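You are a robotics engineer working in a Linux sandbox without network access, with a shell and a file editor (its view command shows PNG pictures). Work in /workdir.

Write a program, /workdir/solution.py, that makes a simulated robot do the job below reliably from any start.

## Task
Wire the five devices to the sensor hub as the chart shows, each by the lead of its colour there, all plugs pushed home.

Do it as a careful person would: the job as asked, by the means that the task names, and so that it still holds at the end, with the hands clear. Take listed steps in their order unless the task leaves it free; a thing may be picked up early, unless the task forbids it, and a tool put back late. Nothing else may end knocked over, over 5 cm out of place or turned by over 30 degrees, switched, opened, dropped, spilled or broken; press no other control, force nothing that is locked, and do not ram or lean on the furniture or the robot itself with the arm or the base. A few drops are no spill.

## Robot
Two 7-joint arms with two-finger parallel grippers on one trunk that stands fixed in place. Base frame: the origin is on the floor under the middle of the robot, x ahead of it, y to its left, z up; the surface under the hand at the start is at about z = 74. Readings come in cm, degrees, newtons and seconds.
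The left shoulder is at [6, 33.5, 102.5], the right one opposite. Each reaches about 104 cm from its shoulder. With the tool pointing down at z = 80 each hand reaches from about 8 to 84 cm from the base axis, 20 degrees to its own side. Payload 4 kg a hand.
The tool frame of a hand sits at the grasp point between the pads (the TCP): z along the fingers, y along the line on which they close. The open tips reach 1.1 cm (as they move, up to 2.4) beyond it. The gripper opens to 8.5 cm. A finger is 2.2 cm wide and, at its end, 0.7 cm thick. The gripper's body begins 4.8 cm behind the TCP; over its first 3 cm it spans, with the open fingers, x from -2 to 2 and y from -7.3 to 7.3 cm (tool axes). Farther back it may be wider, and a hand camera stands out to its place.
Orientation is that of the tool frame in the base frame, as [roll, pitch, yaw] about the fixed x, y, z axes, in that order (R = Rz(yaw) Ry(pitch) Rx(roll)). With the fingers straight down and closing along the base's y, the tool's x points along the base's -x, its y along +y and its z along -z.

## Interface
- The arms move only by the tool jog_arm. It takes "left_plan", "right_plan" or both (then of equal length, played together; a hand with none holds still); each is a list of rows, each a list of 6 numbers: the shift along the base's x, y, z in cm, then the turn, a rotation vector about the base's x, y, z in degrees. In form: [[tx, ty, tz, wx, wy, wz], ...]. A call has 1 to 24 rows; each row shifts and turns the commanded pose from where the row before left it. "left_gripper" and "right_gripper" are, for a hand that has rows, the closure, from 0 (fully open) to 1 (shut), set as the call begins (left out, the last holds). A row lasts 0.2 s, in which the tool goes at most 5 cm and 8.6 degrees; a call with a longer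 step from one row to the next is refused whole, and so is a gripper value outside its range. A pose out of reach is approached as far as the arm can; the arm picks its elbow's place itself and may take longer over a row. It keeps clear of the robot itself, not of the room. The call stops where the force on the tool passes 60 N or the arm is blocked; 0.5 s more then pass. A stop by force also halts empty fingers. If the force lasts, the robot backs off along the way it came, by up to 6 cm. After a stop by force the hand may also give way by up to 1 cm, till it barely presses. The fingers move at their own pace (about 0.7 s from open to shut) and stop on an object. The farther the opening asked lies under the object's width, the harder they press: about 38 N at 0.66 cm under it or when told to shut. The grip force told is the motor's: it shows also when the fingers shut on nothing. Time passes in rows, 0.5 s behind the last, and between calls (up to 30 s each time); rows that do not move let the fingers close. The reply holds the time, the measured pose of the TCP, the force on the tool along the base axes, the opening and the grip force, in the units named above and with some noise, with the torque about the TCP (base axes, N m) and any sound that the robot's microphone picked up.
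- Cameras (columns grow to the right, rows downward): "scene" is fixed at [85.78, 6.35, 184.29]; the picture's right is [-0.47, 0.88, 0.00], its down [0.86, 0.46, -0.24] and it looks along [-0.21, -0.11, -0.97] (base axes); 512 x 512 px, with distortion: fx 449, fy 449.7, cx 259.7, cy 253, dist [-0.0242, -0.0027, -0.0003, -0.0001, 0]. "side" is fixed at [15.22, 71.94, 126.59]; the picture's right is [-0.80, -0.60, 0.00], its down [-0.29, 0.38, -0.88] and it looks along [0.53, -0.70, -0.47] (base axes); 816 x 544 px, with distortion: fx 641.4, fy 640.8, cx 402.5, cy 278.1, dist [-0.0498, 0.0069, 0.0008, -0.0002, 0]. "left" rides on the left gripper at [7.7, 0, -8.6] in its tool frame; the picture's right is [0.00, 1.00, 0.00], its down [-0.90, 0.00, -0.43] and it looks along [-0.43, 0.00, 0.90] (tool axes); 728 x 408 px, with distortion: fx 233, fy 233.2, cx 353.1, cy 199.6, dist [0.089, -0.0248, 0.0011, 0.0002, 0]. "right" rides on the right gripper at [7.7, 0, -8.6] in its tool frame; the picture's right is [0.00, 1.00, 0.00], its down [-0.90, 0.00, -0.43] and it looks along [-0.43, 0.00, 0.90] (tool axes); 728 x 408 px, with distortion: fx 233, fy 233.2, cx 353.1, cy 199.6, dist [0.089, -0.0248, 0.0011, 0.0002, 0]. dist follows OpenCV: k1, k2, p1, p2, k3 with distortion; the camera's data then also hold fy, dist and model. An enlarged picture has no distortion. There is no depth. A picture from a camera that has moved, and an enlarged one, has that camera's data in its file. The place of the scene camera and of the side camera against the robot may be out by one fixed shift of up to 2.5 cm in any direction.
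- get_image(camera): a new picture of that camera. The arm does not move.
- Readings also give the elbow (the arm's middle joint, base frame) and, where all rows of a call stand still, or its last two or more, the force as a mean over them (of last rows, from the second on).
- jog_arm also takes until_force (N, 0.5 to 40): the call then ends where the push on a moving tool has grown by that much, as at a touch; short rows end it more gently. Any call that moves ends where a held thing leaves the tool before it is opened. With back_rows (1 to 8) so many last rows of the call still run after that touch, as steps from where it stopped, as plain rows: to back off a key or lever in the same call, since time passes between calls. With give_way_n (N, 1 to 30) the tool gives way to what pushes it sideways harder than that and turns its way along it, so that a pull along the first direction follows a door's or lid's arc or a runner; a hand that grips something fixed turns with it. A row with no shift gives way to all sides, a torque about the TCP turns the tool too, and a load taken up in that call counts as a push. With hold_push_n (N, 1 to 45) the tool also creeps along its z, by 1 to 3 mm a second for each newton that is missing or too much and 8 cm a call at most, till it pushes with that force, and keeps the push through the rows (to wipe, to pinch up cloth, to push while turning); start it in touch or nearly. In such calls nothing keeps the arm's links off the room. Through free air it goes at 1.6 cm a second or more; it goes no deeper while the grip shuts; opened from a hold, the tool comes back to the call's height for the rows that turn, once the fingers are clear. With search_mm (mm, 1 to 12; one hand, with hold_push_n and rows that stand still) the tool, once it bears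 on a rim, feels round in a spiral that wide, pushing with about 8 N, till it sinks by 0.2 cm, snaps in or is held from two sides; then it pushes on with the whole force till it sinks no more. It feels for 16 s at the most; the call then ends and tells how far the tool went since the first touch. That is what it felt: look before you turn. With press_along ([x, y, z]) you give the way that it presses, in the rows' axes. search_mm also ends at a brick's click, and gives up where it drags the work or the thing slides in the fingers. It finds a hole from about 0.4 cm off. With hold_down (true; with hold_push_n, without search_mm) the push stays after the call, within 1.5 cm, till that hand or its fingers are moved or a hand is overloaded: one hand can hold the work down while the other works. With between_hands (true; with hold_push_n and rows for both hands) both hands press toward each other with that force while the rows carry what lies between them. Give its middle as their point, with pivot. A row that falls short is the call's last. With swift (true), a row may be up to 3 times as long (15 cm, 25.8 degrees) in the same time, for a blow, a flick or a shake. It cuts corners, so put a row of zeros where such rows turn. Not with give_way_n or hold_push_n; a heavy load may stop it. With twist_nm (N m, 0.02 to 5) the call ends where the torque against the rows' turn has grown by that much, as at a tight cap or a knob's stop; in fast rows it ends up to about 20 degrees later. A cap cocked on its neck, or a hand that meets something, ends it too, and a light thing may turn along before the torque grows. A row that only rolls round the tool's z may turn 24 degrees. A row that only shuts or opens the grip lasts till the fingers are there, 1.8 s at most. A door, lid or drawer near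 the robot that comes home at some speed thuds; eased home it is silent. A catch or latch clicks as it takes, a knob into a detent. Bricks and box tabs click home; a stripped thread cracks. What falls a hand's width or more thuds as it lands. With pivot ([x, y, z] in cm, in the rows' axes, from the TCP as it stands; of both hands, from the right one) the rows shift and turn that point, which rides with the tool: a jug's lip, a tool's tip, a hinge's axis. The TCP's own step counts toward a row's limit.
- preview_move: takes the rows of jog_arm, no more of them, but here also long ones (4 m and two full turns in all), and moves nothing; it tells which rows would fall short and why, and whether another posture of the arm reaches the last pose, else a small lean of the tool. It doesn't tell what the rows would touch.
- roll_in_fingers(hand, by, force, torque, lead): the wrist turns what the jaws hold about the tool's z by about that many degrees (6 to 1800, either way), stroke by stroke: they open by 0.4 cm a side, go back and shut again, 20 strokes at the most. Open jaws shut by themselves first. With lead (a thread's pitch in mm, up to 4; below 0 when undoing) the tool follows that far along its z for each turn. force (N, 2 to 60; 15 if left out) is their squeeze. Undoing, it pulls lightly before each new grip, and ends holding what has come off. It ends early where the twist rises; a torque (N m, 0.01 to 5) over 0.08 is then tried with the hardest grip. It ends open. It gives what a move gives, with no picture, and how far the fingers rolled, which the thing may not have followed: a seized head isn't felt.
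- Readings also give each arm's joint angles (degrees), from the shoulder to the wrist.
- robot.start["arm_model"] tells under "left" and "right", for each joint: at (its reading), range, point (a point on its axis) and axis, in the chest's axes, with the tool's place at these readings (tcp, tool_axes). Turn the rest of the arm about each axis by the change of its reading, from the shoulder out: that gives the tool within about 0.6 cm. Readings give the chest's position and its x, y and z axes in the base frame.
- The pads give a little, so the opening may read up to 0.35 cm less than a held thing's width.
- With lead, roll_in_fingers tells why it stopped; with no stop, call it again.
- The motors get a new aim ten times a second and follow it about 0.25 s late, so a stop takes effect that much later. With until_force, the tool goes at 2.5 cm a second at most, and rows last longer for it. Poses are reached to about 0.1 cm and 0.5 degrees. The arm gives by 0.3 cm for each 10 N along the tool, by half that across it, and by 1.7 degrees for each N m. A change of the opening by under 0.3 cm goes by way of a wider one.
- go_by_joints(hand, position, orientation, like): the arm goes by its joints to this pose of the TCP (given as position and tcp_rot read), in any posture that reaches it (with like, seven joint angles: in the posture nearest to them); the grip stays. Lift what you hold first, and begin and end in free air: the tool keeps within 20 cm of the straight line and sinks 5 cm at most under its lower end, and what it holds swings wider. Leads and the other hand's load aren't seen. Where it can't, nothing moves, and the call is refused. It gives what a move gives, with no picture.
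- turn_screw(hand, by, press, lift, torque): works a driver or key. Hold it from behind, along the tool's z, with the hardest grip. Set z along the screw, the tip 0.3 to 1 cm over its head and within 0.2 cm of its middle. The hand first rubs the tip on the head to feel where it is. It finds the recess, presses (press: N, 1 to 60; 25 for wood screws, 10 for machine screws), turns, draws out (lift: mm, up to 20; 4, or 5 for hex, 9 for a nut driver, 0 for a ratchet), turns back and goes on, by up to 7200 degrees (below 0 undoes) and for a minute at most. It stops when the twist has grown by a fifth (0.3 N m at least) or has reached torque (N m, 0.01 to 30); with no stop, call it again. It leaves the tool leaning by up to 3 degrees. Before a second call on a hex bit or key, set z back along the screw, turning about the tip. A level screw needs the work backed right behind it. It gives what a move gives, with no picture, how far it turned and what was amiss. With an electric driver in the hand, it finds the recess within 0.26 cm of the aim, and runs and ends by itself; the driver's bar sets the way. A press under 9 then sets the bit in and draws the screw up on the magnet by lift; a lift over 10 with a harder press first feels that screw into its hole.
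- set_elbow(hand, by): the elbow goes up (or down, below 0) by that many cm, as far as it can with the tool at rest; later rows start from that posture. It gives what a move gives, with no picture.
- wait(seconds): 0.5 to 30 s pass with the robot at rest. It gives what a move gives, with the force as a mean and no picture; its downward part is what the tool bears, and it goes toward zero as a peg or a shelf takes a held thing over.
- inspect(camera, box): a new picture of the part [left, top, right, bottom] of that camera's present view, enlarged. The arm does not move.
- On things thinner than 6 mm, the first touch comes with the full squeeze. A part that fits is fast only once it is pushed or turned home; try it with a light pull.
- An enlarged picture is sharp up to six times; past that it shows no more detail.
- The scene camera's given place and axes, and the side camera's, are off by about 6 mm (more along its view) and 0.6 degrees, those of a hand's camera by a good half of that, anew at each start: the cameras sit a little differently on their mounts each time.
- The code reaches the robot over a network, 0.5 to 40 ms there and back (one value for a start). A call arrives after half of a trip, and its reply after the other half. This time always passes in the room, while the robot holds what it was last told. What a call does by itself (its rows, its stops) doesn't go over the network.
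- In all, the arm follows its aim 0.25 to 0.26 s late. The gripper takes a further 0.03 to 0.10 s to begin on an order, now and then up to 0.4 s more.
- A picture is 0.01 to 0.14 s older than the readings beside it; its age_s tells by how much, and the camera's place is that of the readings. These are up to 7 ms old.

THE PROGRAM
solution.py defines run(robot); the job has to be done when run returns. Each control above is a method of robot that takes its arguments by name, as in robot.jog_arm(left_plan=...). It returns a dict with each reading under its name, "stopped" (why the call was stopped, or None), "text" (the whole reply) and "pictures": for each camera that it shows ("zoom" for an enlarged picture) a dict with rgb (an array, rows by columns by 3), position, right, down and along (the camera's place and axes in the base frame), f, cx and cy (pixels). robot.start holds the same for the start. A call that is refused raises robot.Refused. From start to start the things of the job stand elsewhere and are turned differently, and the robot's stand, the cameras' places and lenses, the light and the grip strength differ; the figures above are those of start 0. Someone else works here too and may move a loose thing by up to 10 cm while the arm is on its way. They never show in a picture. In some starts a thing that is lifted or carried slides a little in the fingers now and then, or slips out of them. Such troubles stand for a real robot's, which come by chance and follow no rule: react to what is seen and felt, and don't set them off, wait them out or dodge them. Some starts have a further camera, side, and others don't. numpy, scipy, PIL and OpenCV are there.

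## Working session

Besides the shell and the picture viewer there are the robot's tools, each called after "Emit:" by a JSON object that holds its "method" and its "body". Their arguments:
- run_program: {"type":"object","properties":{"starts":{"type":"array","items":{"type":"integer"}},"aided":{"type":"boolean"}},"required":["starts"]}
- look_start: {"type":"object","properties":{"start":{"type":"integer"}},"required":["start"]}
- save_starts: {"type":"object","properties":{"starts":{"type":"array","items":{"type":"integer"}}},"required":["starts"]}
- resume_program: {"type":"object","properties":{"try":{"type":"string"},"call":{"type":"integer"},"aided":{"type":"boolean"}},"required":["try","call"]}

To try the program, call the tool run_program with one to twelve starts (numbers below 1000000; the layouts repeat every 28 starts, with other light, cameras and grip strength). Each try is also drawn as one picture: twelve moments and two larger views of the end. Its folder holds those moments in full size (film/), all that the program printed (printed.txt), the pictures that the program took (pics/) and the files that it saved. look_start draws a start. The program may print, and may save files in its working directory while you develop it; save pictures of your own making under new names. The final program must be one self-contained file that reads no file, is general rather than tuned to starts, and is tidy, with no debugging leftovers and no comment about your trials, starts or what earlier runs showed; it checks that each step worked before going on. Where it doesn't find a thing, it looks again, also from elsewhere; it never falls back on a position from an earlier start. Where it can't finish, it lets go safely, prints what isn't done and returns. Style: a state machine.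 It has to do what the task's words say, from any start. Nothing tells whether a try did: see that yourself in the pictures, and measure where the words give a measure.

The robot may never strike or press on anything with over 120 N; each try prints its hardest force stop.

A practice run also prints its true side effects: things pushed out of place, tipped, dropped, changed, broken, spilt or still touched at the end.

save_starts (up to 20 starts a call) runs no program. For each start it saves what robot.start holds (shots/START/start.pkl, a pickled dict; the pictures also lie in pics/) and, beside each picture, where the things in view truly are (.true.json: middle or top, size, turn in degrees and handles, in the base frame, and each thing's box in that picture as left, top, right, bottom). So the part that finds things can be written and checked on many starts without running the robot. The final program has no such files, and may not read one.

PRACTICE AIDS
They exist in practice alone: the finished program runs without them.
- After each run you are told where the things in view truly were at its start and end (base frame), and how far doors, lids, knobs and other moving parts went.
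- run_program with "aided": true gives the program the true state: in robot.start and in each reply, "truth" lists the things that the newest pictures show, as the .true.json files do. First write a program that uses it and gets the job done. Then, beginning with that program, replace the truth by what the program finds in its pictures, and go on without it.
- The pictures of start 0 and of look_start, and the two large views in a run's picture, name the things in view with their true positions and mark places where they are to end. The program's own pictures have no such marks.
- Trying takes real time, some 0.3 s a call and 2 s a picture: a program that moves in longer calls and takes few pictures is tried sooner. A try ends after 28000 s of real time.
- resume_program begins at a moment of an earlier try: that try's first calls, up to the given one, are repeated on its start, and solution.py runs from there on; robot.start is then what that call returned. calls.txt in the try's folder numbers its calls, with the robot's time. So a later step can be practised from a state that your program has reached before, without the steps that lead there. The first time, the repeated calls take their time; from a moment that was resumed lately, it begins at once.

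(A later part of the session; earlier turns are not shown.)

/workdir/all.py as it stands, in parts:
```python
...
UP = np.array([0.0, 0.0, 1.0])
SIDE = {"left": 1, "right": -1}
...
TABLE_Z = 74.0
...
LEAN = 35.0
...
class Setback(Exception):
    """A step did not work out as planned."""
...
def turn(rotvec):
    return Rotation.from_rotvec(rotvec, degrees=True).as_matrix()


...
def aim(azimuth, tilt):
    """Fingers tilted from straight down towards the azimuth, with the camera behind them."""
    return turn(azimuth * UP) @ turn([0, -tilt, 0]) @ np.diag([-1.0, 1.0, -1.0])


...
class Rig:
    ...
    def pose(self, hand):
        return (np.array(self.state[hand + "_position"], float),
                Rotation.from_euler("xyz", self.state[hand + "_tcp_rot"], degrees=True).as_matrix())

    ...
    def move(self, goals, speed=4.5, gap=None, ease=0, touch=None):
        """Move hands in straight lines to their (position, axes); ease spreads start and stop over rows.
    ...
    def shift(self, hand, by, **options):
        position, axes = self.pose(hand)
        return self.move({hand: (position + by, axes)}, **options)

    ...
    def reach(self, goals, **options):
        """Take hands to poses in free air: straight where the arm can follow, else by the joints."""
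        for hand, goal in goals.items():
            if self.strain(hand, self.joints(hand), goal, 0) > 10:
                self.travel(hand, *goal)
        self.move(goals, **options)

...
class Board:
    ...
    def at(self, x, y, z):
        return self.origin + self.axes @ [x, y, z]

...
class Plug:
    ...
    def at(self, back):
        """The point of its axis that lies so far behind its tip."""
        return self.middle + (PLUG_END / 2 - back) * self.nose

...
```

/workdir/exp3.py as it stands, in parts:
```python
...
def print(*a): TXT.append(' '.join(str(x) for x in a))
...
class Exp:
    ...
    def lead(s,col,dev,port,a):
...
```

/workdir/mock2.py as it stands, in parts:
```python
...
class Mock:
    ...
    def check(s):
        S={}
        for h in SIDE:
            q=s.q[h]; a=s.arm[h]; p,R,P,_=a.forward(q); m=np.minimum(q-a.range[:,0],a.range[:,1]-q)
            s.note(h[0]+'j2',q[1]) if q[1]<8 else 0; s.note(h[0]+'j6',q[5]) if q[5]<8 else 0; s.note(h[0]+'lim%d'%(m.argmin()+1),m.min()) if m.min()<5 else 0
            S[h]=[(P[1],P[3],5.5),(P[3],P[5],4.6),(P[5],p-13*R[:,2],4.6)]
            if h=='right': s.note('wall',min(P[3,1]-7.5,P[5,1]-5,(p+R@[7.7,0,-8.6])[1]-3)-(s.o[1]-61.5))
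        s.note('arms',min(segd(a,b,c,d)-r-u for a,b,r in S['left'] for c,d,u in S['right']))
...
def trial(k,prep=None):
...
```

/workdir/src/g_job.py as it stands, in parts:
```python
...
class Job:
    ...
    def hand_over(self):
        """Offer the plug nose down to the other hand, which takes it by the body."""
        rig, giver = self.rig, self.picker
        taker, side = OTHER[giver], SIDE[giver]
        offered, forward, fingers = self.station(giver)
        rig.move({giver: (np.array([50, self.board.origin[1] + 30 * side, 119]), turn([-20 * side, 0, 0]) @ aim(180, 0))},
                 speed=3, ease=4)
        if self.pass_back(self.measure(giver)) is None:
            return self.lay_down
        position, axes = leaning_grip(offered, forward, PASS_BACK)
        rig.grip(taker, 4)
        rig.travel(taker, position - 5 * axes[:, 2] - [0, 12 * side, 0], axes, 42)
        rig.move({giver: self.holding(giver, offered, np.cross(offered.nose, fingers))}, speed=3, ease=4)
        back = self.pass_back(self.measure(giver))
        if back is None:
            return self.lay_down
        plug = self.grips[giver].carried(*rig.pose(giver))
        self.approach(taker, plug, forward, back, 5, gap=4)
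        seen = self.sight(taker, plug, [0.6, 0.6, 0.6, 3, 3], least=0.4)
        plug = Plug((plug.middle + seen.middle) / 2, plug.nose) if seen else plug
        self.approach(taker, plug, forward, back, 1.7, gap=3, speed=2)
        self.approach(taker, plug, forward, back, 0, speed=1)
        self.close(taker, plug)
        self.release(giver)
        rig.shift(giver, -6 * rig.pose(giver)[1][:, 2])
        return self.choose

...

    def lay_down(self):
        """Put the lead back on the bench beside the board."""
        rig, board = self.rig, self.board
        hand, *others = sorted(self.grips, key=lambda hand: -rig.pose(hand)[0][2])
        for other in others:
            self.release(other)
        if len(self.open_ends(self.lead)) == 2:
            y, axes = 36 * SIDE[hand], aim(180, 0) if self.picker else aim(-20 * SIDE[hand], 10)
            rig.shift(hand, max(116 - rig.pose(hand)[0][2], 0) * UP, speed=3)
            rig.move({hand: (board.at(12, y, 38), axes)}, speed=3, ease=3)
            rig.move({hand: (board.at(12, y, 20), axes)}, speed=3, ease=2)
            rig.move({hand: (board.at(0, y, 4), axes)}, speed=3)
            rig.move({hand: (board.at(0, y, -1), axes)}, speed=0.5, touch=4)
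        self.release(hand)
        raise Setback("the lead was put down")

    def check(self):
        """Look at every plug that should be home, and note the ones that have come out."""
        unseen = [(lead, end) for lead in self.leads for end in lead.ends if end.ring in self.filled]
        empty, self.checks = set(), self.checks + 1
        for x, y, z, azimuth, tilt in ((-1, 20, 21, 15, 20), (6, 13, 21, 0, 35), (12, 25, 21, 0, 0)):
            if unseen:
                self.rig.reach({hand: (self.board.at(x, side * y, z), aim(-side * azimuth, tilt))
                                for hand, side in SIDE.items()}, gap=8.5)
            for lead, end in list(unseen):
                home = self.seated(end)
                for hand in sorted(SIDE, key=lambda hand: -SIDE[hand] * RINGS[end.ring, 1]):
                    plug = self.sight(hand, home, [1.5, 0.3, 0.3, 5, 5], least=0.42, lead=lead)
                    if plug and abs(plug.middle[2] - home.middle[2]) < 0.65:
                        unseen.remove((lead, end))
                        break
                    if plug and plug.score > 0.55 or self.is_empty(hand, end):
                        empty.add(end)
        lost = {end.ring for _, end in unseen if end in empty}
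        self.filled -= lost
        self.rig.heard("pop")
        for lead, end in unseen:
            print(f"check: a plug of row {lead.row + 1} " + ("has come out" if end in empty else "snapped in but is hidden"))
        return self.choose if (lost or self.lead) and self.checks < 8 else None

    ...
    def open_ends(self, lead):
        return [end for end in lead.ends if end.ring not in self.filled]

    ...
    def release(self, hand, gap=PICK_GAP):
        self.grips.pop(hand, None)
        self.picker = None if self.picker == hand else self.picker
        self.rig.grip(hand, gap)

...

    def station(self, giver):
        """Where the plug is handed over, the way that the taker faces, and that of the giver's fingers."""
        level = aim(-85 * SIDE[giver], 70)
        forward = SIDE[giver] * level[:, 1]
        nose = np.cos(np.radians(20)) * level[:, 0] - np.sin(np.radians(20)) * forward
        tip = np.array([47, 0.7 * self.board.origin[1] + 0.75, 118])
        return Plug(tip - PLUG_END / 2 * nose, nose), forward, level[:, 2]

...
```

```bash
cd /workdir && cat src/c_view.py src/d_board.py src/e_chart.py src/f_plug.py
```

```text
# ---------------------------------------------------------------- pictures

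class View:
    """A picture together with its camera."""

    def __init__(self, picture):
        self.rgb = picture["rgb"]
        self.position = np.array(picture["position"], float)
        self.axes = Rotation.from_matrix(np.column_stack([picture[k] for k in ("right", "down", "along")])).as_matrix()
        self.fx, self.fy = picture["f"], picture.get("fy", picture["f"])
        self.centre = np.array([picture["cx"], picture["cy"]]) - 0.5
        self.distortion = picture.get("dist")
        self.told = self.position, self.axes

    def placed(self, position, axes):
        other = View.__new__(View)
        other.__dict__.update(self.__dict__, position=position, axes=axes, told=(position, axes))
        return other

    def corrected(self, correction):
        """This view with its told place put right by a shift and a turn in the camera's own axes."""
        position, axes = self.told
        other = self.placed(position + axes @ correction[:3], axes @ turn(correction[3:]))
        other.told = self.told
        return other

    def depth(self, points):
        return (points - self.position) @ self.axes[:, 2]

    def project(self, points):
        local = (points - self.position) @ self.axes
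        depth = np.maximum(local[..., 2], 0.1)
        x, y = local[..., 0] / depth, local[..., 1] / depth
        if self.distortion is not None:
            k1, k2, p1, p2, k3 = self.distortion
            r2 = np.minimum(x * x + y * y, 3.5)
            radial = 1 + r2 * (k1 + r2 * (k2 + r2 * k3))
            x, y = (x * radial + 2 * p1 * x * y + p2 * (r2 + 2 * x * x),
                    y * radial + p1 * (r2 + 2 * y * y) + 2 * p2 * x * y)
        return np.stack([self.fx * x, self.fy * y], -1) + self.centre

    def shows(self, points, border=2):
        pixels = self.project(points)
        return np.all((pixels >= border) & (pixels <= np.array(self.rgb.shape[1::-1]) - 1 - border), -1)

    def sample(self, points, image=None):
        """The picture's values where a two-dimensional array of points shows."""
        return pick(self.rgb if image is None else image, self.project(points))


def grid(centre, right, down, width, height, step):
    """Points of a flat patch, as rows by columns."""
    across, along = (np.arange(-n, n + 1) * step for n in (round(width / step / 2), round(height / step / 2)))
    return centre + across[None, :, None] * np.asarray(right) + along[:, None, None] * np.asarray(down)


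def likeness(image, pattern, floor):
    """The correlation of a pattern with each part of an image; parts flatter than floor count less."""
    pattern, ones = pattern - pattern.mean(), np.full_like(pattern, 1 / pattern.size)
    mean, square = (cv2.matchTemplate(values, ones, cv2.TM_CCORR) for values in (image, image * image))
    spread = np.sqrt(np.maximum(square - mean * mean, 0) + floor ** 2)
    return cv2.matchTemplate(image, pattern, cv2.TM_CCORR) / (spread * pattern.std() * pattern.size)


def pick(image, pixels):
    return cv2.remap(image, np.float32(pixels), None, cv2.INTER_LINEAR)


def climb(score, seeds, strides, reach, rounds):
    """Let each seed climb to a better score within reach of zero; gives them and their scores, best first."""
    random, reach = np.random.default_rng(0), np.asarray(reach, float)
    count, size = seeds.shape
    root = np.tile(strides, (count, 1, 1))
    for _ in range(rounds):
        steps = random.normal(size=(count, 64, size)) @ root
        steps[:, 0] = 0
        guesses = np.clip(seeds[:, None] + steps, -reach, reach)
        scores = score(guesses.reshape(-1, size)).reshape(count, -1)
        best = np.take_along_axis(guesses, np.argsort(-scores)[:, :10, None], 1)
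        best[:, 1:] -= seeds[:, None]
        spreads = best[:, 1:].transpose(0, 2, 1) @ best[:, 1:] / 9
        root = np.linalg.cholesky(0.6 * spreads + 0.4 * root.transpose(0, 2, 1) @ root + 1e-9 * np.eye(size))
        seeds, root = best[:, 0], root.transpose(0, 2, 1)
    order = np.argsort(-scores.max(1))
    return seeds[order], scores.max(1)[order]


def search(score, reach, count, seeds=12, rounds=8):
    """Scatter guesses within reach of zero and let the best few climb."""
    reach = np.asarray(reach, float)
    guesses = reach * np.random.default_rng(0).uniform(-1, 1, (count, len(reach)))
    scores = np.concatenate([score(part) for part in np.array_split(guesses, 1 + count // 1000)])
    return climb(score, guesses[np.argsort(-scores)[:seeds]], np.diag(reach) * count ** (-1 / len(reach)), reach, rounds)


def tone(rgb):
    """Colour as redness, blueness and brightness, such that a change of light only shifts it."""
    red, green, blue = np.moveaxis(np.log(np.float32(rgb) + 12), -1, 0)
    return np.stack([red - green, blue - green, green], -1)


# ---------------------------------------------------------------- the board

class Board:
    """The plate with the hub and the devices; its x runs from the hub to the devices."""

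    def __init__(self, origin, yaw):
        self.origin, self.yaw = np.array(origin, float), yaw
        self.axes = turn(yaw * UP)
        self.rings = self.origin + RINGS @ self.axes.T

    def at(self, x, y, z):
        return self.origin + self.axes @ [x, y, z]

    def local(self, points):
        return (points - self.origin) @ self.axes

    def top(self, points, blocks, margin):
        """The height of the blocks, widened by a margin, or else of the table, at each point."""
        x, y, _ = np.moveaxis(self.local(points), -1, 0)
        tops = [np.where((x > near - margin) & (x < far + margin) & (np.abs(y - middle) < half + margin), top, -HUB_HEIGHT)
                for near, far, middle, half, top in blocks]
        return self.origin[2] + np.max(tops, 0)


def find_hub(view):
    """The board, roughly, from the row of five rings on the hub; None if the picture has no such row."""
    step, best, board = 0.15, 0.5, None
    along, across = np.moveaxis(grid([0, 0], [1, 0], [0, 1], 2.6, 20.6, step), -1, 0)
    radius = np.hypot(along, (across + PORT_PITCH / 2) % PORT_PITCH - PORT_PITCH / 2)
    row = cv2.GaussianBlur(np.float32((radius > HOLE_RADIUS) & (radius < RING_RADIUS)), (0, 0), 0.8)
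    for yaw in np.arange(-21, 22, 1.5):
        points = grid([52, 0, TABLE_Z + HUB_HEIGHT], heading(yaw), heading(yaw + 90), 50, 80, step)
        light = np.sqrt(view.sample(points).mean(2, dtype=np.float32))
        _, score, _, (column, line) = cv2.minMaxLoc(likeness(light, row, 0.3))
        if score > best:
            best, board = score, Board(points[line + row.shape[0] // 2, column + row.shape[1] // 2], yaw)
    return board


def spot_hole(view, centre, reach):
    """The pixel at which a socket's hole shows, within reach of centre; None if it is not clear."""
    step, rim = 0.03, HOLE_RADIUS + 0.2
    points = grid(centre, [1, 0, 0], [0, 1, 0], 2 * (reach + rim), 2 * (reach + rim), step)
    if not view.shows(grid(centre, [1, 0, 0], [0, 1, 0], 1.6, 1.6, 0.8)).all():
        return None
    light = cv2.GaussianBlur(view.sample(points, view.rgb.mean(2, dtype=np.float32)), (0, 0), 1)
    slope = np.dstack([cv2.Sobel(light, -1, 1, 0), cv2.Sobel(light, -1, 0, 1)])
    steepness = np.linalg.norm(slope, axis=2, keepdims=True)
    slope /= steepness + 0.3 * np.percentile(steepness, 95) + 1
    offsets = grid([0, 0], [1, 0], [0, 1], 2 * rim, 2 * rim, step)
    radius = np.linalg.norm(offsets, axis=2, keepdims=True) + 1e-6
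    weight = np.exp(-((radius - HOLE_RADIUS) / 0.05) ** 2)
    score = cv2.matchTemplate(slope, np.float32(offsets / radius * weight / weight.sum()), cv2.TM_CCORR)
    _, best, _, place = cv2.minMaxLoc(cv2.resize(score, None, fx=8, fy=8, interpolation=cv2.INTER_CUBIC))
    shift = ((np.array(place) + 0.5) / 8 - np.array(score.shape) / 2) * step
    return view.project(centre + [*shift, 0]) if best > 0.45 else None


def calibrate(board, views):
    """Fit the board's place and both hand cameras' corrections to the sockets seen in (hand, view) pairs."""
    def unpack(x):
        return Board(x[:3], x[3]), {"left": x[4:10], "right": x[10:]}

    def misfit(x):
        board, correction = unpack(x)
        errors = [(view.corrected(correction[hand]).project(board.rings[rings]) - pixels).ravel() / scale
                  for hand, view, rings, pixels, scale in sightings]
        return np.concatenate([*errors, x[4:] / np.tile([0.3, 0.3, 0.3, 0.4, 0.4, 0.4], 2),
                               [(x[2] - TABLE_Z - HUB_HEIGHT) / 0.3]])

    x = np.r_[board.origin, board.yaw, np.zeros(12)]
    for reach in (1.2, 0.5, 0.25):
        board, correction = unpack(x)
        sightings = []
        for hand, view in views:
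            found = {k: spot_hole(view.corrected(correction[hand]), ring, reach) for k, ring in enumerate(board.rings)}
            rings = [k for k in found if found[k] is not None]
            if rings:
                sightings.append((hand, view, rings, np.array([found[k] for k in rings]), 0.1 + view.fx / 2500))
        fit = least_squares(misfit, x, loss="cauchy", f_scale=2 + 8 * reach * (reach > 0.3))
        x = fit.x
    counts = [sum(len(rings) for seen_by, _, rings, _, _ in sightings if seen_by == hand) for hand in SIDE]
    if min(counts) < 14 or np.median(np.abs(fit.fun)) > 2:
        raise Setback("the sockets were not seen well enough")
    return unpack(x)


# ---------------------------------------------------------------- the chart

class Chart:
    """The leaning sheet: each row has a device's colour, a bar in the lead's colour and a port's number."""

    LEAN, SIZE, ROWS = 30.0, (42.0, 30.0), -8.45 + 5.05 * np.arange(5)

    def __init__(self, view):
        self.view = view
        across, down = np.moveaxis(grid([0, 1.7], [1, 0], [0, 1], 41, 25.2, 0.7), -1, 0).reshape(2, -1)
        in_row = down - self.ROWS[np.abs(down[:, None] - self.ROWS).argmin(1)]
        box = (np.abs(across - 15.25) < 4.2) & (np.abs(in_row) < 1.8)
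        bar = (np.abs(across - 4.9) < 6.1) & (np.abs(in_row - 0.75) < 0.5)
        swatch = (np.abs(across + 17.8) < 1.5) & (np.abs(in_row) < 1.65)
        words = (np.abs(in_row + 1.0 * (across > -1.5)) < 0.9) & (np.abs(across) < 18.8) & ~swatch
        ink = np.float32(box | bar | swatch)[~words] - np.mean((box | bar | swatch)[~words])
        light = cv2.GaussianBlur(view.rgb.min(2).astype(np.float32), (0, 0), view.fx / 200)

        def score(shifts):
            seen = view.sample(self.points(usual + shifts, across[~words], down[~words]), light)
            return -(seen @ ink) / ((seen.std(1) + 5) * ink.std() * ink.size)

        usual = np.array([82, 0, TABLE_Z + 13.65, 0])
        shifts, scores = search(score, [18, 24, 0.2, 24], 4000, seeds=4, rounds=10)
        if scores[0] < 0.6:
            raise Setback("the chart was not found")
        self.place = usual + shifts[0]

    def points(self, places, across, down):
        """Points of the sheet for each (x, y, z, yaw) of its middle."""
        yaw, lean = np.radians(places[:, 3]), np.radians(self.LEAN)
        ahead = np.stack([np.cos(yaw), np.sin(yaw), 0 * yaw], -1)[:, None]
        return (places[:, None, :3] + across[:, None] * np.cross(ahead, UP)
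                - down[:, None] * (np.sin(lean) * ahead + np.cos(lean) * UP))

    def top(self, points):
        """The height of the sheet and its stand at each point."""
        ahead, lean = heading(self.place[3]), np.radians(self.LEAN)
        along, across = (points - self.place[:3]) @ ahead, (points - self.place[:3]) @ np.cross(ahead, UP)
        rise = np.minimum((along + 1) / np.tan(lean), self.SIZE[1] / 2)
        return np.where((np.abs(across) < self.SIZE[0] / 2 + 1) & (along < 16), self.place[2] + rise, 0)

    def patch(self, across, down, width, height, step=0.1):
        flat = grid([across, down], [1, 0], [0, 1], width, height, step)
        return self.view.sample(self.points(self.place[None], *flat.reshape(-1, 2).T).reshape(*flat.shape[:2], 3))

    def colours(self, across, down, width, height):
        return np.array([np.median(self.patch(across, row + down, width, height), (0, 1)) for row in self.ROWS])

    def lead_colours(self):
        """Each row's lead colour, and the colour of the paper."""
        return self.colours(4.9, 0.75, 10, 0.3), np.median(self.colours(-8, 1.8, 10, 0.6), 0)

    def mismatch(self, board, view, hub_view):
        """How badly each row fits each device, by its colour, and each port, by the shape of its number."""
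        right, down = -board.axes[:, 1], -board.axes[:, 0]
        tops = [np.median(view.sample(grid(ring + 1.5 * down - 0.4 * UP, right, down, 2, 0.4, 0.1)), (0, 1))
                for ring in board.rings[5:]]
        tops, swatches = (t - t.mean(0) for t in (tone(tops), tone(self.colours(-17.8, 0, 1.6, 1.6))))
        printed = [digit(hub_view.sample(grid(ring + 2.43 * down - 0.4 * UP, right, down, 2.6, 2.4, 0.05)))
                   for ring in board.rings[:5]]
        asked = [digit(self.patch(18.15, row, 2.2, 2.2, 0.04)) for row in self.ROWS]
        return np.array([np.linalg.norm(swatches[:, None] - tops, axis=2), 1 - np.array(asked) @ np.transpose(printed)])


def digit(rgb):
    """The shape of the light figure in the middle of a patch, as a unit vector."""
    light = rgb.mean(2).astype(np.uint8)
    mask = cv2.threshold(light, 0, 1, cv2.THRESH_BINARY + cv2.THRESH_OTSU)[1]
    _, labels, boxes, middles = cv2.connectedComponentsWithStats(cv2.morphologyEx(mask, cv2.MORPH_OPEN, np.ones((3, 3))))
    if len(boxes) < 2:
        raise Setback("a port's number was not readable")
    figure = 1 + np.argmax(boxes[1:, 4] / (5 + np.linalg.norm(middles[1:] - np.array(mask.shape[::-1]) / 2, axis=1)))
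    left, top, width, height, _ = boxes[figure]
    shape = cv2.getRectSubPix(np.float32(light), (int(0.8 * height), int(height)), (left + width / 2, top + height / 2))
    shape = cv2.resize(shape, (12, 15), interpolation=cv2.INTER_AREA).ravel()
    return unit(shape - shape.mean())


def assign(mismatch, limit):
    """The best column for each row, if that is also each row's own best and good enough."""
    rows, columns = linear_sum_assignment(mismatch)
    if (columns != mismatch.argmin(1)).any() or mismatch[rows, columns].max() > limit:
        raise Setback("the chart was not readable")
    return columns


# ---------------------------------------------------------------- plugs

class Plug:
    """Where a plug is: its middle, the way it points, and how well a picture bears that out."""

    def __init__(self, middle, nose, score=0.0):
        self.middle, self.nose, self.score = np.array(middle, float), unit(nose), score

    def at(self, back):
        """The point of its axis that lies so far behind its tip."""
        return self.middle + (PLUG_END / 2 - back) * self.nose

    def carried(self, position, axes):
        """This plug, given in a tool's frame, in the base frame."""
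        return Plug(position + axes @ self.middle, axes @ self.nose, self.score)

    def relative(self, position, axes):
        """This plug in a tool's frame."""
        return Plug((self.middle - position) @ axes, self.nose @ axes, self.score)


def colour_match(rgb, colour, paper):
    """From 0 to 1, how well each pixel fits a colour printed on the chart's paper."""
    seen, wanted = (rgb + np.float32(1)) / np.float32(paper), np.float32(colour / paper)
    light = seen.sum(-1)
    hue, wanted_hue = seen / light[..., None], wanted / wanted.sum()
    tolerance = np.hypot(0.035 + 0.15 * np.linalg.norm(wanted_hue - 1 / 3), 0.012 / light)
    shade = np.log(light / wanted.sum()) + 0.3
    shade /= np.where(shade > 0, 0.55, 0.8)
    return np.float32(np.exp(-0.5 * (((hue - wanted_hue) ** 2).sum(-1) / tolerance ** 2 + shade ** 2)))


def edge_field(rgb, blur):
    """For each pixel, the direction of a nearby edge as a doubled angle, at most 1 long."""
    smooth = cv2.GaussianBlur(tone(rgb), (0, 0), blur)
    x, y = (cv2.Sobel(smooth, -1, dx, 1 - dx, scale=0.3 * blur) for dx in (1, 0))
    field = np.dstack([(y * y - x * x).sum(2), -2 * (x * y).sum(2)]) / ((x * x + y * y).sum(2, keepdims=True) + 0.015)
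    return cv2.GaussianBlur(field, (0, 0), blur)


def plug_shape(middles, noses, rolls, eye):
    """For many plugs: the lines that they show to the eye, the lines' weights, and points on their parts.

    A spot on a plug is (distance behind the tip, radius, angle), with 90 degrees facing the eye.
    """
    toward = square_to(eye - middles, noses)
    side, slant = np.cross(noses, toward), (noses * unit(middles - eye)).sum(-1)
    front, zero = np.sign(slant), 0 * rolls
    first, last = (rolls + 27) % 60 - 27, (rolls - 147) % 60 + 147
    corners = [first, first + 60, np.minimum(first + 120, last), last]
    outline = [(PIN_END, CORNER_RADIUS), (COLLAR_END, CORNER_RADIUS),
               ((COLLAR_END + BODY_END) / 2, (CORNER_RADIUS + REAR_RADIUS) / 2), (BODY_END, REAR_RADIUS)]
    hidden = 0.7 * np.clip(slant / np.sqrt(1.01 - slant ** 2), 0, 1.2)
    lines = [(0.6, (0.04, PIN_RADIUS, front * a), (0.04, PIN_RADIUS, front * (a + 53))) for a in (10, 63, 117)]
    for a, b in zip(corners, corners[1:]):
        share = np.cos(np.radians(a)) - np.cos(np.radians(b))
        lines += [(weight * share, (*rim, sign * a), (*rim, sign * b))
                  for weight, rim, sign in ((1, outline[0], front), (1.3, outline[1], 1), (1, outline[3], 1))]
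    for a in (0, 180):
        lines += [(1, (0.15, PIN_RADIUS, a), (PIN_END - hidden, PIN_RADIUS, a)), (0.8, (5, 0.41, a), (5.58, 0.33, a))]
    lines += [(0.9, (*start, a), (*end, a)) for a in (first, last) for start, end in zip(outline, outline[1:])]
    lines += [(0.6 * np.sin(np.radians(a)) ** 4, (*outline[0], a), (*outline[1], a)) for a in corners[1:3]]
    parts = ([(back, PIN_RADIUS, a) for back in (0.3, 0.6) for a in (55, 125)]
             + [(back, 0.78, a) for back in (1.5, 2.1) for a in (70, 110)]
             + [(back, 0.75, a) for back in (2.7, 3.45, 4.2) for a in (45, 90, 135)] + [(5.2, 0.35, 90)])

    def place(spots):
        back, radius, angle = (np.stack([v + zero for v in values], 1)[..., None] for values in zip(*spots))
        angle = np.radians(angle)
        return (middles[:, None] + (PLUG_END / 2 - back) * noses[:, None]
                + radius * (np.cos(angle) * side[:, None] + np.sin(angle) * toward[:, None]))

    weights, starts, ends = zip(*lines)
    weights = np.stack([weight + zero for weight in weights], 1)
    return place(starts), place(ends), weights / weights.sum(1, keepdims=True), place(parts)


def fit_plug(view, colour, paper, guess, reach, side):
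    """The plug that fits a picture best, near a guess.

    reach bounds the shifts along the guess's nose, along side and along the line of sight, and the
    swings of the nose towards side and square to that.
    """
    side = square_to(side, guess.nose)
    shifts = np.array([guess.nose, side, unit(guess.middle - view.position)])
    swings = np.array([guess.nose, side, np.cross(guess.nose, side)])
    scale = view.fx / view.depth(guess.middle)
    light = cv2.GaussianBlur(view.rgb, (0, 0), max(0.06 * scale, 0.5))
    dark = 1 / (1 + ((light / np.float32(paper)).mean(2) / 0.33) ** 3)
    paints = np.dstack([colour_match(light, colour, paper), dark])

    def poses(x):
        swing, rise = np.radians(x[:, 3]), np.radians(x[:, 4])
        noses = np.stack([np.cos(swing) * np.cos(rise), np.sin(swing) * np.cos(rise), np.sin(rise)], 1)
        return guess.middle + x[:, :3] @ shifts, noses @ swings

    def scorer(blur, painted):
        edges = edge_field(view.rgb, max(blur * scale, 0.7))

        def score(x):
            starts, ends, weights, parts = plug_shape(*poses(x), x[:, 5], view.position)
            starts, ends = view.project(starts), view.project(ends)
            dx, dy = np.moveaxis(ends - starts, -1, 0)
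            wanted = np.stack([dx * dx - dy * dy, 2 * dx * dy], -1) / (dx * dx + dy * dy + 0.01)[..., None]
            seen = sum(pick(edges, starts + t * (ends - starts)) for t in (0.15, 0.38, 0.62, 0.85)) / 4
            paint = view.sample(parts, paints)
            pin, collar, body = paint[:, :4, 1].mean(1), paint[:, 4:8].max(2).mean(1), paint[:, 8:, 0].mean(1)
            return ((1 - painted) * ((seen * wanted).sum(2) * weights).sum(1)
                    + painted * (0.7 * body + 0.3 * pin - 0.2 * collar))

        return score

    strides, limits = np.diag([*np.minimum(reach, [0.06, 0.06, 0.4, 3, 3]), 12]), [*reach, 90]
    x = search(scorer(0.12, 0.4), [*reach, 30], int(np.clip(40 * np.prod(reach[:3]), 6000, 30000)))[0]
    x = climb(scorer(0.05, 0.15), x[:8], strides, limits, 12)[0]
    x = climb(scorer(0.025, 0), x[:3], strides / 2, limits, 16)[0][:1]
    middles, noses = poses(x)
    return Plug(middles[0], noses[0], scorer(0.03, 0.4)(x)[0])


def likeliest_colour(view, plug, colours, paper):
    """Which of the colours a plug's body has; its duller faces count, since the others may glare."""
    parts = plug_shape(plug.middle[None], plug.nose[None], np.zeros(1), view.position)[3][:, 8:]
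    faces = view.sample(parts, cv2.GaussianBlur(view.rgb, (0, 0), 1))[0]
    dull = faces[np.argsort(faces.sum(1))[1:5]].mean(0)
    return np.argmax([colour_match(dull[None], colour, paper)[0] for colour in colours])


def glimpses(view, colour, paper, points):
    """Rough plugs on a level patch of points: a stretch of the colour that stands out and has a dark pin ahead."""
    step, axes = np.linalg.norm(points[0, 1] - points[0, 0]), unit(points[[0, 1], [1, 0]] - points[0, 0])
    seen = view.sample(points)
    paint = cv2.GaussianBlur(colour_match(seen, colour, paper), (0, 0), 0.3 / step)
    tones = cv2.GaussianBlur(tone(seen), (0, 0), 0.15 / step)

    def score(nose):
        def at(image, back, aside):
            shift = axes @ ((PLUG_END / 2 - back) * nose + aside * np.cross(UP, nose)) / step
            return cv2.warpAffine(image, np.c_[np.eye(2), -shift], image.shape[1::-1], borderMode=cv2.BORDER_REPLICATE)

        left, body, right = (sum(at(tones, back, aside) for back in (2.9, 3.5, 4.1)) / 3 for aside in (-1.35, 0, 1.35))
        outline = np.minimum(np.linalg.norm(body - left, axis=2), np.linalg.norm(body - right, axis=2))
        pin, *around = (at(tones[..., 2], *spot) for spot in ((0.55, 0), (0.5, -0.95), (0.5, 0.95), (-0.6, 0)))
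        dark = np.maximum(np.min(around, 0) - pin, 0)
        painted = np.min([at(paint, 3.5, 0), (at(paint, 2.9, 0) + at(paint, 4.1, 0)) / 2,
                          (at(paint, 3.5, -0.5) + at(paint, 3.5, 0.5)) / 1.6], 0)
        return painted * outline / (outline + 0.2) * (dark + 0.03) / (dark + 0.6)

    noses = np.array([heading(azimuth) for azimuth in range(0, 360, 15)])
    scores = np.array([score(nose) for nose in noses])
    best = scores.max(0) * view.shows(points)
    peaks = (best == cv2.dilate(best, np.ones((int(3 / step),) * 2))) & (best > 0.04)
    return [Plug(*found) for found in zip(points[peaks], noses[scores.argmax(0)[peaks]], best[peaks])]
```

```bash
cd /workdir && cat spy.py; echo ------; cat mock2.py; echo ------; cat mock3.py; echo -----; cat data.py; python -c "
import numpy as np; print(np.load('hubs.npy').round(1).tolist())"
```

```text
# ---------------------------------------------------------------- development wrapper
import pickle, sys, time, traceback
LOG = []; OUT = open('log.txt', 'w'); np.set_printoptions(suppress=True, precision=2, linewidth=200)
def say(*a): print(*a, file=OUT, flush=True)
def where():
    f = sys._getframe(); out = []
    while f:
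        if isinstance(f.f_locals.get('self'), Job) and f.f_code.co_name not in ('run', '<lambda>', '<dictcomp>', '<listcomp>', '<genexpr>', 'wrapped'): out.append(f.f_code.co_name if out and 0 else '%s:%d' % (f.f_code.co_name, f.f_lineno))
        f = f.f_back
    return '>'.join(out[::-1][:2])
class Spy:
    def __init__(s, r): s.r = r; s.start = r.start; s.Refused = r.Refused; s.n = 0; s.truth = None; s.t = r.start['t']
    def __getattr__(s, name):
        def f(**k):
            try: r = getattr(s.r, name)(**k)
            except s.Refused as e: s.n += 1; say(s.n, 'REFUSED', name, where(), e); raise
            s.n += 1; s.t = r.get('t', s.t)
            if name in ('get_image', 'inspect'):
                T = r.get('truth'); s.truth = T['things'] if isinstance(T, dict) else T
                pic = dict(list(r['pictures'].values())[0]); pic['jpg'] = cv2.imencode('.jpg', pic.pop('rgb')[..., ::-1], [1, 97, cv2.IMWRITE_JPEG_SAMPLING_FACTOR, cv2.IMWRITE_JPEG_SAMPLING_FACTOR_444])[1]
                LOG.append(dict(n=s.n, tag=where(), cam=k['camera'], pic=pic, truth=s.truth, last={k: v for k, v in r.items() if k not in ('pictures', 'truth', 'text', 'arm_model')}))
                if len(LOG) == 1: say('picture reply keys', list(r))
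            else:
                extra = [l for l in r['text'].splitlines() if l.startswith('heard')]
                say('%d %s %.1f %s' % (s.n, name[:3], r['t'], where()), *['%s %s op %.2f q %s ey %.0f F %s' % (h[0].upper(), r[h + '_position'], r[h + '_opening'], [round(x) for x in r[h + '_joint angles']], r[h + '_elbow'][1], [round(x) for x in r[h + '_wrist_force']]) for h in SIDE if h + '_plan' in k or k.get('hand') == h], (r['stopped'] or '')[:70], *extra)
            return r
        return f
NAMES = ['grey', 'black', 'yellow', 'green', 'orange']
def run(robot):
    spy = Spy(robot); job = Job(spy); real_fit = fit_plug
    def fit(view, colour, paper, guess, reach, side):
        t0 = time.process_time(); plug = real_fit(view, colour, paper, guess, reach, side)
        hand = LOG[-1]['cam']; row = int(np.argmin(np.abs(job.colours[hand][0] - colour).sum(1))); err = ''
        P = [np.array(t['centre']) for t in spy.truth or [] if t['name'] == NAMES[row] + ' plug']
        if P: err = 'err %s' % min((plug.middle - p for p in P), key=np.linalg.norm)
        LOG[-1].update(row=row, guess=(guess.middle, guess.nose), reach=reach, side=side, fit=(plug.middle, plug.nose, plug.score), correction=job.rig.correction[hand], colours=job.colours[hand])
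        say('  %d fit %s %s %s score %.2f col %s at %s nose %s moved %s %s cpu %.1f' % (spy.n, where(), hand[0], NAMES[row], plug.score, NAMES[likeliest_colour(view, plug, job.colours[hand][0], paper)], plug.middle, plug.nose, plug.middle - guess.middle, err, time.process_time() - t0))
        return plug
    globals()['fit_plug'] = fit
    def wrap(name):
        inner = getattr(job, name)
        def wrapped(*a, **k):
            r = inner(*a, **k)
            if name == 'measure': say('    held tip %s nose %s' % (r.at(0), r.nose))
            if name == 'survey': say('BOARD', job.board.origin, job.board.yaw, job.rig.correction, job.chart.place, [(l.row, l.y, l.port) for l in job.leads], job.colours)
            if name == 'room': say('    room', r)
            if name == 'depth': say('    depth %.2f' % r)
            if name == 'candidates': say('    candidates', [(h[0], g.middle[:2].round().tolist()) for h, g in r[:8]])
            return r
        wrapped.__name__ = name; setattr(job, name, wrapped)
    for name in ('measure', 'survey', 'room', 'depth', 'candidates'): wrap(name)
    import builtins
    globals()['print'] = lambda *a, **k: (builtins.print(*a, **k), None) if k else (builtins.print('%d %.0f' % (spy.n, spy.t), *a), say('!!!', *a))
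    try:
        if 'PREP' in globals(): PREP(job, spy)
        job.run()
    except Exception:
        print(traceback.format_exc()[-900:])
    print('end: filled', len(job.filled), 'setbacks', job.setbacks)
    pickle.dump(LOG, open('log.pkl', 'wb'))
------
"""kinematic mock of the real Job: python3 mock2.py starts"""
import sys,json,io,contextlib,traceback
from data import *
from multiprocessing import Pool
cv2.setNumThreads(1)
HUB=np.load('hubs.npy'); NAMES=['grey','black','yellow','green','orange']
def segd(a,b,c,d):
    t=np.linspace(0,1,12)[:,None]; return np.linalg.norm((a+t*(b-a))[:,None]-(c+t*(d-c))[None],axis=-1).min()
class Mock:
    class Refused(Exception): pass
    def __init__(s,k):
        s.start=pickle.load(open('shots/%d/start.pkl'%k,'rb')); o=np.array([52.96,-2.51,78.3]); s.o=o+np.round((np.r_[HUB[k,1:3],78.3]-o)/5)*5
        s.arm={h:Arm(s.start,h) for h in SIDE}; s.q={h:np.array(s.start[h+'_joint angles'],float) for h in SIDE}; s.t=0; s.op={h:8.5 for h in SIDE}; s.T=[]; s.worst={}; s.n=0; s.ne=s.nt=0; s.snap=False; s.log=[]
        for c in('scene','left','right','side'):
            try: T=json.load(open('shots/%d/pics/000_%s.true.json'%(k,c))); T=T['things'] if isinstance(T,dict) else T
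            except Exception: continue
            s.T+=[t for t in T if not any(u['name']==t['name'] and u['centre']==t['centre'] for u in s.T)]
    def where(s):
        f=sys._getframe(); out=[]
        while f:
            if isinstance(f.f_locals.get('self'),Job) and f.f_code.co_name!='run': out.append('%s:%d'%(f.f_code.co_name,f.f_lineno))
            f=f.f_back
        return out[-1] if out else ''
    def note(s,key,v):
        if key not in s.worst or v<s.worst[key][0]: s.worst[key]=(round(float(v),1),s.where())
    def check(s):
        S={}
        for h in SIDE:
            q=s.q[h]; a=s.arm[h]; p,R,P,_=a.forward(q); m=np.minimum(q-a.range[:,0],a.range[:,1]-q)
            s.note(h[0]+'j2',q[1]) if q[1]<8 else 0; s.note(h[0]+'j6',q[5]) if q[5]<8 else 0; s.note(h[0]+'lim%d'%(m.argmin()+1),m.min()) if m.min()<5 else 0
            S[h]=[(P[1],P[3],5.5),(P[3],P[5],4.6),(P[5],p-13*R[:,2],4.6)]
            if h=='right': s.note('wall',min(P[3,1]-7.5,P[5,1]-5,(p+R@[7.7,0,-8.6])[1]-3)-(s.o[1]-61.5))
        s.note('arms',min(segd(a,b,c,d)-r-u for a,b,r in S['left'] for c,d,u in S['right']))
    def reply(s,what='',hands=()):
        r={'t':s.t,'stopped':None,'text':'heard: snap' if s.snap else 't:'}; s.n+=1; s.snap=False
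        for h in SIDE:
            p,R,P,_=s.arm[h].forward(s.q[h]); r.update({h+'_position':p.round(2).tolist(),h+'_tcp_rot':Rotation.from_matrix(R).as_euler('xyz',degrees=True).tolist(),h+'_joint angles':s.q[h].tolist(),h+'_elbow':P[3].tolist(),h+'_opening':max(s.op[h],1.5),h+'_wrist_force':[0,0,0]})
        if what: s.log.append('%.0f %s %s '%(s.t,what,s.where())+' '.join('%s %s q %s ey %.0f'%(h[0],r[h+'_position'],s.q[h].round().astype(int).tolist(),r[h+'_elbow'][1]) for h in hands))
        return r
    def jog_arm(s,**k):
        tr={}; s.snap='hold_push_n' in k
        for h in SIDE:
            if h+'_gripper' in k: s.op[h]=8.5*(1-k[h+'_gripper'])
            if h+'_plan' in k:
                p,R,_,_=s.arm[h].forward(s.q[h]); poses=[]; assert len(k[h+'_plan'])<=24
                if s.snap: p=p-1.55*UP; s.t+=10
                for row in k[h+'_plan']:
                    assert np.linalg.norm(row[:3])<=5 and np.linalg.norm(row[3:])<=8.6,row
                    for i in range(2): p=p+np.array(row[:3])/2; R=turn(np.array(row[3:])/2)@R; poses.append((p,R))
                tr[h]=s.arm[h].follow(s.q[h],poses); s.note(h[0]+'-speed',-np.abs(np.diff(np.vstack([s.q[h],tr[h]]),axis=0)).max()*10)
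        for i in range(1,len(poses),2):
            for h in tr: s.q[h]=tr[h][i]
            s.check()
        s.t+=len(poses)*.1+.6; return s.reply('jog',tr)
    def go_by_joints(s,hand,position,orientation,like):
        q0=s.q[hand]; R=Rotation.from_euler('xyz',orientation,degrees=True).as_matrix(); q1=s.arm[hand].follow(np.array(like),[(np.array(position),R)]*3)[-1]; s.nt+=1
        for t in np.linspace(0,1,12):
            s.q[hand]=q0+t*(q1-q0); s.check(); p,R,_,_=s.arm[hand].forward(s.q[hand])
            if abs(position[2]-103)<.01: s.note('cable',min(np.linalg.norm((p+R@v)[:2]-[52.6,0.7*s.o[1]+.75-SIDE[hand]*5.6]) for v in([0,0,1],[9,0,-8.6],[0,6,-6],[0,-6,-6])))
            s.note('travelz',p[2]-78.3)
        s.t+=1+np.abs(q1-q0).max()/22; return s.reply('GO',[hand])
    def set_elbow(s,hand,by):
        a=s.arm[hand]; z=a.elbow(s.q[hand])[2]+by; s.q[hand]=min([s.q[hand]]+a.swung(s.q[hand],12),key=lambda q:abs(a.elbow(q)[2]-z)); s.check(); s.t+=1.2; s.ne+=1; return s.reply('elbow',[hand])
    def wait(s,seconds): s.t+=seconds; return s.reply()
    def get_image(s,camera): return dict(s.reply(),pictures={camera:s.start['pictures'][camera]})
    def inspect(s,camera,box): return dict(s.reply(),pictures={'zoom':s.start['pictures'][camera]})
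def trial(k,prep=None):
    m=Mock(k); ch=([t for t in m.T if t['name']=='wiring chart']+[dict(centre=m.o+[27,0,0])])[0]
    class C(Chart):
        def __init__(s,v): s.place=np.r_[ch['centre'][:2],87.65,((ch.get('yaw',0)+45)%90-45)]
        def lead_colours(s): return np.ones((5,3)),np.ones(3)
        def mismatch(s,*a): return np.array([1-np.eye(5),1-np.eye(5)[[2,0,4,1,3]]])
    M.update(find_hub=lambda v:Board(m.o,0),calibrate=lambda b,v:(b,{h:np.zeros(6) for h in SIDE}),Chart=C)
    class J(Job):
        def candidates(s):
            col=NAMES[s.lead.row]; cs=np.array([t for t in m.T if t['name']==col+' lead'][0]['corners']); c=np.array(min([t for t in m.T if t['name']==col+' plug'],key=lambda t:t['centre'][0])['centre'])
            n=unit((c-cs[np.argmin(np.linalg.norm(cs-c,axis=1))])*[1,1,0]); return [('left' if c[1]>m.o[1] else 'right',Plug(c,n))]
        def sight(s,hand,guess,reach,*a,**k):
            cam=s.rig.camera(hand); m.t+=1.3
            if not cam.shows(np.array([guess.at(0),guess.at(5.6)])).all(): m.note('unseen',0)
            return Plug(guess.middle,guess.nose,.7)
        def nudge(s,*a): m.note('nudge',-abs(a[2])); return Job.nudge(s,*a)
    f=io.StringIO()
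    with contextlib.redirect_stdout(f):
        j=J(m)
        if prep: prep(j,m)
        j.run()
    return m,'%d %s t %.0f elb %d go %d %s %s'%(k,m.o[:2].round(),m.t,m.ne,m.nt,' '.join('%s=%s(%s)'%(a,*b) for a,b in m.worst.items()),f.getvalue()[:900])
def line(k): return trial(k)[1]
if __name__=='__main__':
    ks=[int(a) for a in sys.argv[1:]] or range(28)
    if len(ks)==1: m,l=trial(ks[0]); print('\n'.join(m.log)); print(l)
    else:
        with Pool(2) as p:
            for l in p.imap(line,ks): print(l,flush=True)
------
from mock2 import *
import inspect as I
def lose(state,count,which,after=False):
    def prep(j,m):
        inner=getattr(j,state); n=[0]
        def f():
            n[0]+=1
            if n[0]==count:
                h=list(j.grips)[0] if which is None else j.lead.ends[which].hand; m.op[h]=3; raise Setback('lost')
            return inner()
        f.__name__=state; setattr(j,state,f)
    return prep
def laydown(state,count):
    def prep(j,m):
        inner=getattr(j,state); n=[0]
        def f():
            n[0]+=1
            return j.lay_down if n[0]==count else inner()
        f.__name__=state; setattr(j,state,f)
    return prep
def both(*P):
    return lambda j,m:[p(j,m) for p in P]
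def job(a):
    k,kind=a
    P={0:both(*[lose('plug_in',3*i+2+i,1) for i in range(5)]), 1:both(*[lose('plug_in',3*i+1,0) for i in range(5)]), 2:both(*[lose('plug_in',3*i+1,1) for i in range(5)]),3:both(laydown('hand_over',1),laydown('hand_over',3),laydown('catch',3),laydown('catch',6),laydown('plug_in',5))}[kind]
    l=trial(k,P)[1]; return 'kind %d '%kind+re.sub(r'\S+-speed\S+ |nudge\S+ |plug_in: lost\n','',l).replace('\n',' / ')
if __name__=='__main__':
    with Pool(2) as p:
        for l in p.imap(job,[(int(k),kind) for k in sys.argv[1:] for kind in range(4)]): print(l,flush=True)
-----
import pickle,numpy as np,cv2,glob
np.set_printoptions(suppress=True,precision=2,linewidth=200)
M={'DEBUG':True}; exec(compile(''.join(open(f).read() for f in sorted(glob.glob('/workdir/src/*.py'))),'/workdir/all.py','exec'),M); open('/workdir/all.py','w').write(''.join(open(f).read() for f in sorted(glob.glob('/workdir/src/*.py')))); globals().update({k:v for k,v in M.items() if not k.startswith('__')})
def log(run): return pickle.load(open('runs/%s/log.pkl'%run,'rb'))
def sheet(ims,cols,out='v/a.png',size=None,labels=None):
    if size is None: size=ims[0].shape[1::-1]
    T=[]
    for i,im in enumerate(ims):
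        im=np.asarray(im); im=np.dstack([im]*3) if im.ndim==2 else im
        s=min(size[0]/im.shape[1],size[1]/im.shape[0]); t=np.zeros((size[1],size[0],3),np.uint8); r=cv2.resize(np.clip(im,0,255).astype(np.uint8),(max(1,int(im.shape[1]*s)),max(1,int(im.shape[0]*s))),interpolation=cv2.INTER_AREA if s<1 else cv2.INTER_LINEAR); t[:r.shape[0],:r.shape[1]]=r
        if labels: cv2.putText(t,str(labels[i]),(3,13),0,.45,(0,0,0),3); cv2.putText(t,str(labels[i]),(3,13),0,.45,(255,255,0),1)
        T.append(t)
    while len(T)%cols: T.append(T[0]*0)
    cv2.imwrite(out,np.vstack([np.hstack(T[i:i+cols]) for i in range(0,len(T),cols)])[...,::-1])
def pic(g):
    p=dict(g['pic'])
    if 'jpg' in p: p['rgb']=cv2.imdecode(p['jpg'],1)[...,::-1].copy()
    return p
def byn(run): return {g['n']:g for g in log(run)}
[[0.9, 52.5, -2.7, 0.0], [0.8, 47.6, -7.8, 0.0], [0.9, 52.7, 7.4, 0.0], [0.9, 48.0, -2.4, 0.0], [0.9, 57.8, 7.4, 0.0], [0.8, 58.1, 2.6, 0.0], [0.8, 58.2, 7.4, 0.0], [0.9, 52.5, 2.7, 0.0], [0.9, 48.3, -2.7, 0.0], [0.8, 57.6, 7.8, 0.0], [0.9, 47.7, -2.7, 0.0], [0.9, 52.8, 2.1, 0.0], [0.9, 47.9, -2.7, 0.0], [0.8, 52.4, 7.6, 0.0], [0.9, 47.3, 2.2, 0.0], [0.8, 52.7, 12.9, 0.0], [0.8, 47.7, 7.5, 0.0], [0.9, 47.4, 2.8, 0.0], [0.8, 58.2, 2.6, 0.0], [0.9, 57.3, 7.2, 0.0], [0.9, 52.8, 2.2, 0.0], [0.9, 48.2, -2.2, 0.0], [0.8, 57.6, -2.7, 0.0], [0.8, 57.9, 7.0, 0.0], [0.9, 58.1, 2.7, 0.0], [0.9, 52.7, -2.6, 0.0], [0.9, 48.0, 8.1, 0.0], [0.9, 42.9, 12.3, 0.0]]
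```

```bash
cd /workdir && python - <<'E'
import re
s=open('src/g_job.py').read()
a=s.index('    def lay_down(self):'); b=s.index('    def check(self):')
new='''    def lay_down(self):
        """Put the lead back on the bench beside the board."""
        rig, board = self.rig, self.board
        hand, *others = sorted(self.grips, key=lambda hand: -rig.pose(hand)[0][2])
        for other in others:
            self.release(other)
        if len(self.open_ends(self.lead)) == 2:
            x, y, _ = board.at(0, 34 * SIDE[hand], 0)
            axes = aim(180, 0) if self.picker else aim(0, LEAN - 10)
            if self.picker:
                rig.move({hand: self.aloft(hand)}, speed=3, ease=4)
            else:
                rig.shift(hand, max(112 - rig.pose(hand)[0][2], 0) * UP, speed=2)
                rig.reach({hand: (np.array([54, y, 112]), axes)}, speed=3, ease=3)
            rig.move({hand: (np.array([min(x + 10, 58), y, 102]), axes)}, speed=2.5, ease=3)
            rig.move({hand: (np.array([x - 5, y, TABLE_Z + 7]), axes)}, speed=2.5)
            rig.shift(hand, -4.3 * UP, speed=0.5, touch=4)
        self.release(hand)
        raise Setback("the lead was put down")

'''
s=s[:a]+new+s[b:]
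s=s.replace('''        rig.move({giver: (np.array([50, self.board.origin[1] + 30 * side, 119]), turn([-20 * side, 0, 0]) @ aim(180, 0))},
                 speed=3, ease=4)
''','''        rig.move({giver: self.aloft(giver)}, speed=3, ease=4)
''')
s=s.replace('''    def station(self, giver):''','''    def aloft(self, hand):
        """The pose beside the board in which a lead that is held by the collar hangs free."""
        side = SIDE[hand]
        return np.array([50, self.board.origin[1] + 30 * side, 119]), turn([-20 * side, 0, 0]) @ aim(180, 0)

    def station(self, giver):''')
open('src/g_job.py','w').write(s)
E
cat > mock4.py <<'E'
from mock2 import *
def laydown(state,rows):
    def prep(j,m):
        inner=getattr(j,state); done=set()
        def f():
            if j.lead.row not in done and j.lead.row in rows:
                done.add(j.lead.row); 
                if state=='station':
                    pass
                return j.lay_down
            return inner()
        f.__name__=state; setattr(j,state,f)
    return prep
def second(j,m):
    inner=j.pass_back; n={}
    def f(h):
        n[j.lead.row]=n.get(j.lead.row,0)+1
        return None if n[j.lead.row]==2 else inner(h)
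    j.pass_back=f
def job(a):
    k,kind=a
    P={0:laydown('hand_over',range(5)),1:second,2:laydown('catch',range(5)),3:laydown('plug_in',range(5))}[kind]
    l=trial(k,P)[1]; return 'kind %d '%kind+re.sub(r'\S+-speed\S+ |nudge\S+ |lay_down: the lead was put down\n','',l).replace('\n',' / ')
if __name__=='__main__':
    with Pool(2) as p:
        for l in p.imap(job,[(int(k),kind) for k in sys.argv[1:] for kind in range(4)]): print(l,flush=True)
E
time python mock4.py 1 5 15 27 22
```

```text
kind 0 1 [48. -8.] t 920 elb 1 go 23 wall=3.3(plug_in:1002) arms=7.9(catch:980) travelz=15.3(survey:853) cable=12.2(catch:964) 
kind 1 1 [48. -8.] t 997 elb 1 go 28 wall=3.3(plug_in:1002) arms=7.9(catch:980) travelz=15.3(survey:853) cable=12.2(catch:964) 
kind 2 1 [48. -8.] t 1064 elb 9 go 33 wall=1.2(recover:1078) arms=7.9(catch:980) travelz=15.3(survey:853) rlim4=1.3(recover:1077) rj6=-33.7(recover:1078) rj2=-4.3(recover:1078) cable=12.2(catch:964) llim4=0.2(recover:1077) 
kind 3 1 [48. -8.] t 1145 elb 7 go 42 wall=1.7(lay_down:1040) arms=7.9(catch:980) travelz=15.3(survey:853) cable=12.2(catch:964) rlim4=1.3(recover:1077) rj6=-33.7(seek:890) rj2=-4.2(seek:890) llim4=0.1(recover:1077) lj2=6.6(recover:1078) 
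kind 0 5 [58.  2.] t 939 elb 6 go 23 wall=0.6(survey:853) arms=7.9(catch:980) travelz=20.6(catch:964) cable=12.2(catch:964) lj6=-0.0(plug_in:997) 
kind 1 5 [58.  2.] t 1021 elb 7 go 30 wall=0.6(survey:853) arms=7.9(catch:980) travelz=20.6(catch:964) cable=12.2(catch:964) lj6=-0.0(plug_in:997) 
kind 2 5 [58.  2.] t 1069 elb 13 go 31 wall=0.6(survey:853) arms=7.9(catch:980) travelz=20.6(catch:964) cable=12.2(catch:964) lj6=-0.0(plug_in:997) 
kind 3 5 [58.  2.] t 1157 elb 18 go 38 wall=0.6(survey:853) arms=7.9(catch:980) travelz=20.6(catch:964) cable=12.2(catch:964) lj6=-0.0(plug_in:997) 
kind 0 15 [53. 12.] t 966 elb 7 go 38 wall=2.3(plug_in:999) arms=7.9(catch:980) travelz=15.6(seek:890) cable=12.2(catch:964) lj6=5.5(plug_in:993) 
kind 1 15 [53. 12.] t 1038 elb 7 go 43 wall=2.3(plug_in:999) arms=7.9(catch:980) travelz=15.6(seek:890) cable=12.2(catch:964) lj6=5.5(plug_in:993) 
kind 2 15 [53. 12.] t 1176 elb 9 go 57 wall=2.3(plug_in:999) arms=7.9(catch:980) travelz=15.6(seek:890) cable=12.2(catch:964) lj6=-11.7(lay_down:1040) 
kind 3 15 [53. 12.] t 1196 elb 12 go 63 wall=1.2(seek:890) arms=7.9(catch:980) travelz=15.6(seek:890) cable=12.2(catch:964) lj6=5.5(plug_in:993) 
kind 0 27 [43. 12.] t 997 elb 15 go 42 wall=1.7(survey:855) arms=7.9(catch:980) travelz=15.7(seek:890) cable=12.2(catch:964) 
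kind 1 27 [43. 12.] t 1084 elb 15 go 49 wall=1.7(survey:855) arms=7.9(catch:980) travelz=15.7(seek:890) cable=12.2(catch:964) 
kind 2 27 [43. 12.] t 1200 elb 11 go 58 wall=1.7(survey:855) arms=7.9(catch:980) travelz=15.7(seek:890) rlim4=-4.3(recover:1077) rj2=-9.5(seek:890) cable=12.2(catch:964) llim4=-3.7(recover:1077) lj2=-7.0(recover:1078) 
kind 3 27 [43. 12.] t 1216 elb 14 go 65 wall=1.7(survey:855) arms=7.9(catch:980) travelz=15.7(seek:890) cable=12.2(catch:964) rlim4=-4.4(recover:1077) rj2=-9.1(recover:1078) llim4=-1.7(recover:1077) 
kind 0 22 [58. -3.] t 921 elb 6 go 21 wall=1.8(plug_in:999) arms=7.9(catch:980) travelz=19.3(catch:964) cable=12.2(catch:964) rj6=-5.3(plug_in:993) 
kind 1 22 [58. -3.] t 1000 elb 6 go 27 wall=1.8(plug_in:999) arms=7.9(catch:980) travelz=19.3(catch:964) cable=12.2(catch:964) rj6=-5.3(plug_in:993) 
kind 2 22 [58. -3.] t 1050 elb 10 go 32 wall=1.8(plug_in:999) arms=7.9(catch:980) travelz=19.3(catch:964) cable=12.2(catch:964) rj6=-5.3(plug_in:993) 
kind 3 22 [58. -3.] t 1129 elb 10 go 37 wall=1.8(plug_in:999) arms=7.9(catch:980) travelz=19.3(catch:964) cable=12.2(catch:964) rj6=-5.3(plug_in:993) 
real	7m31.810s
user	13m37.275s
sys	0m0.586s
```

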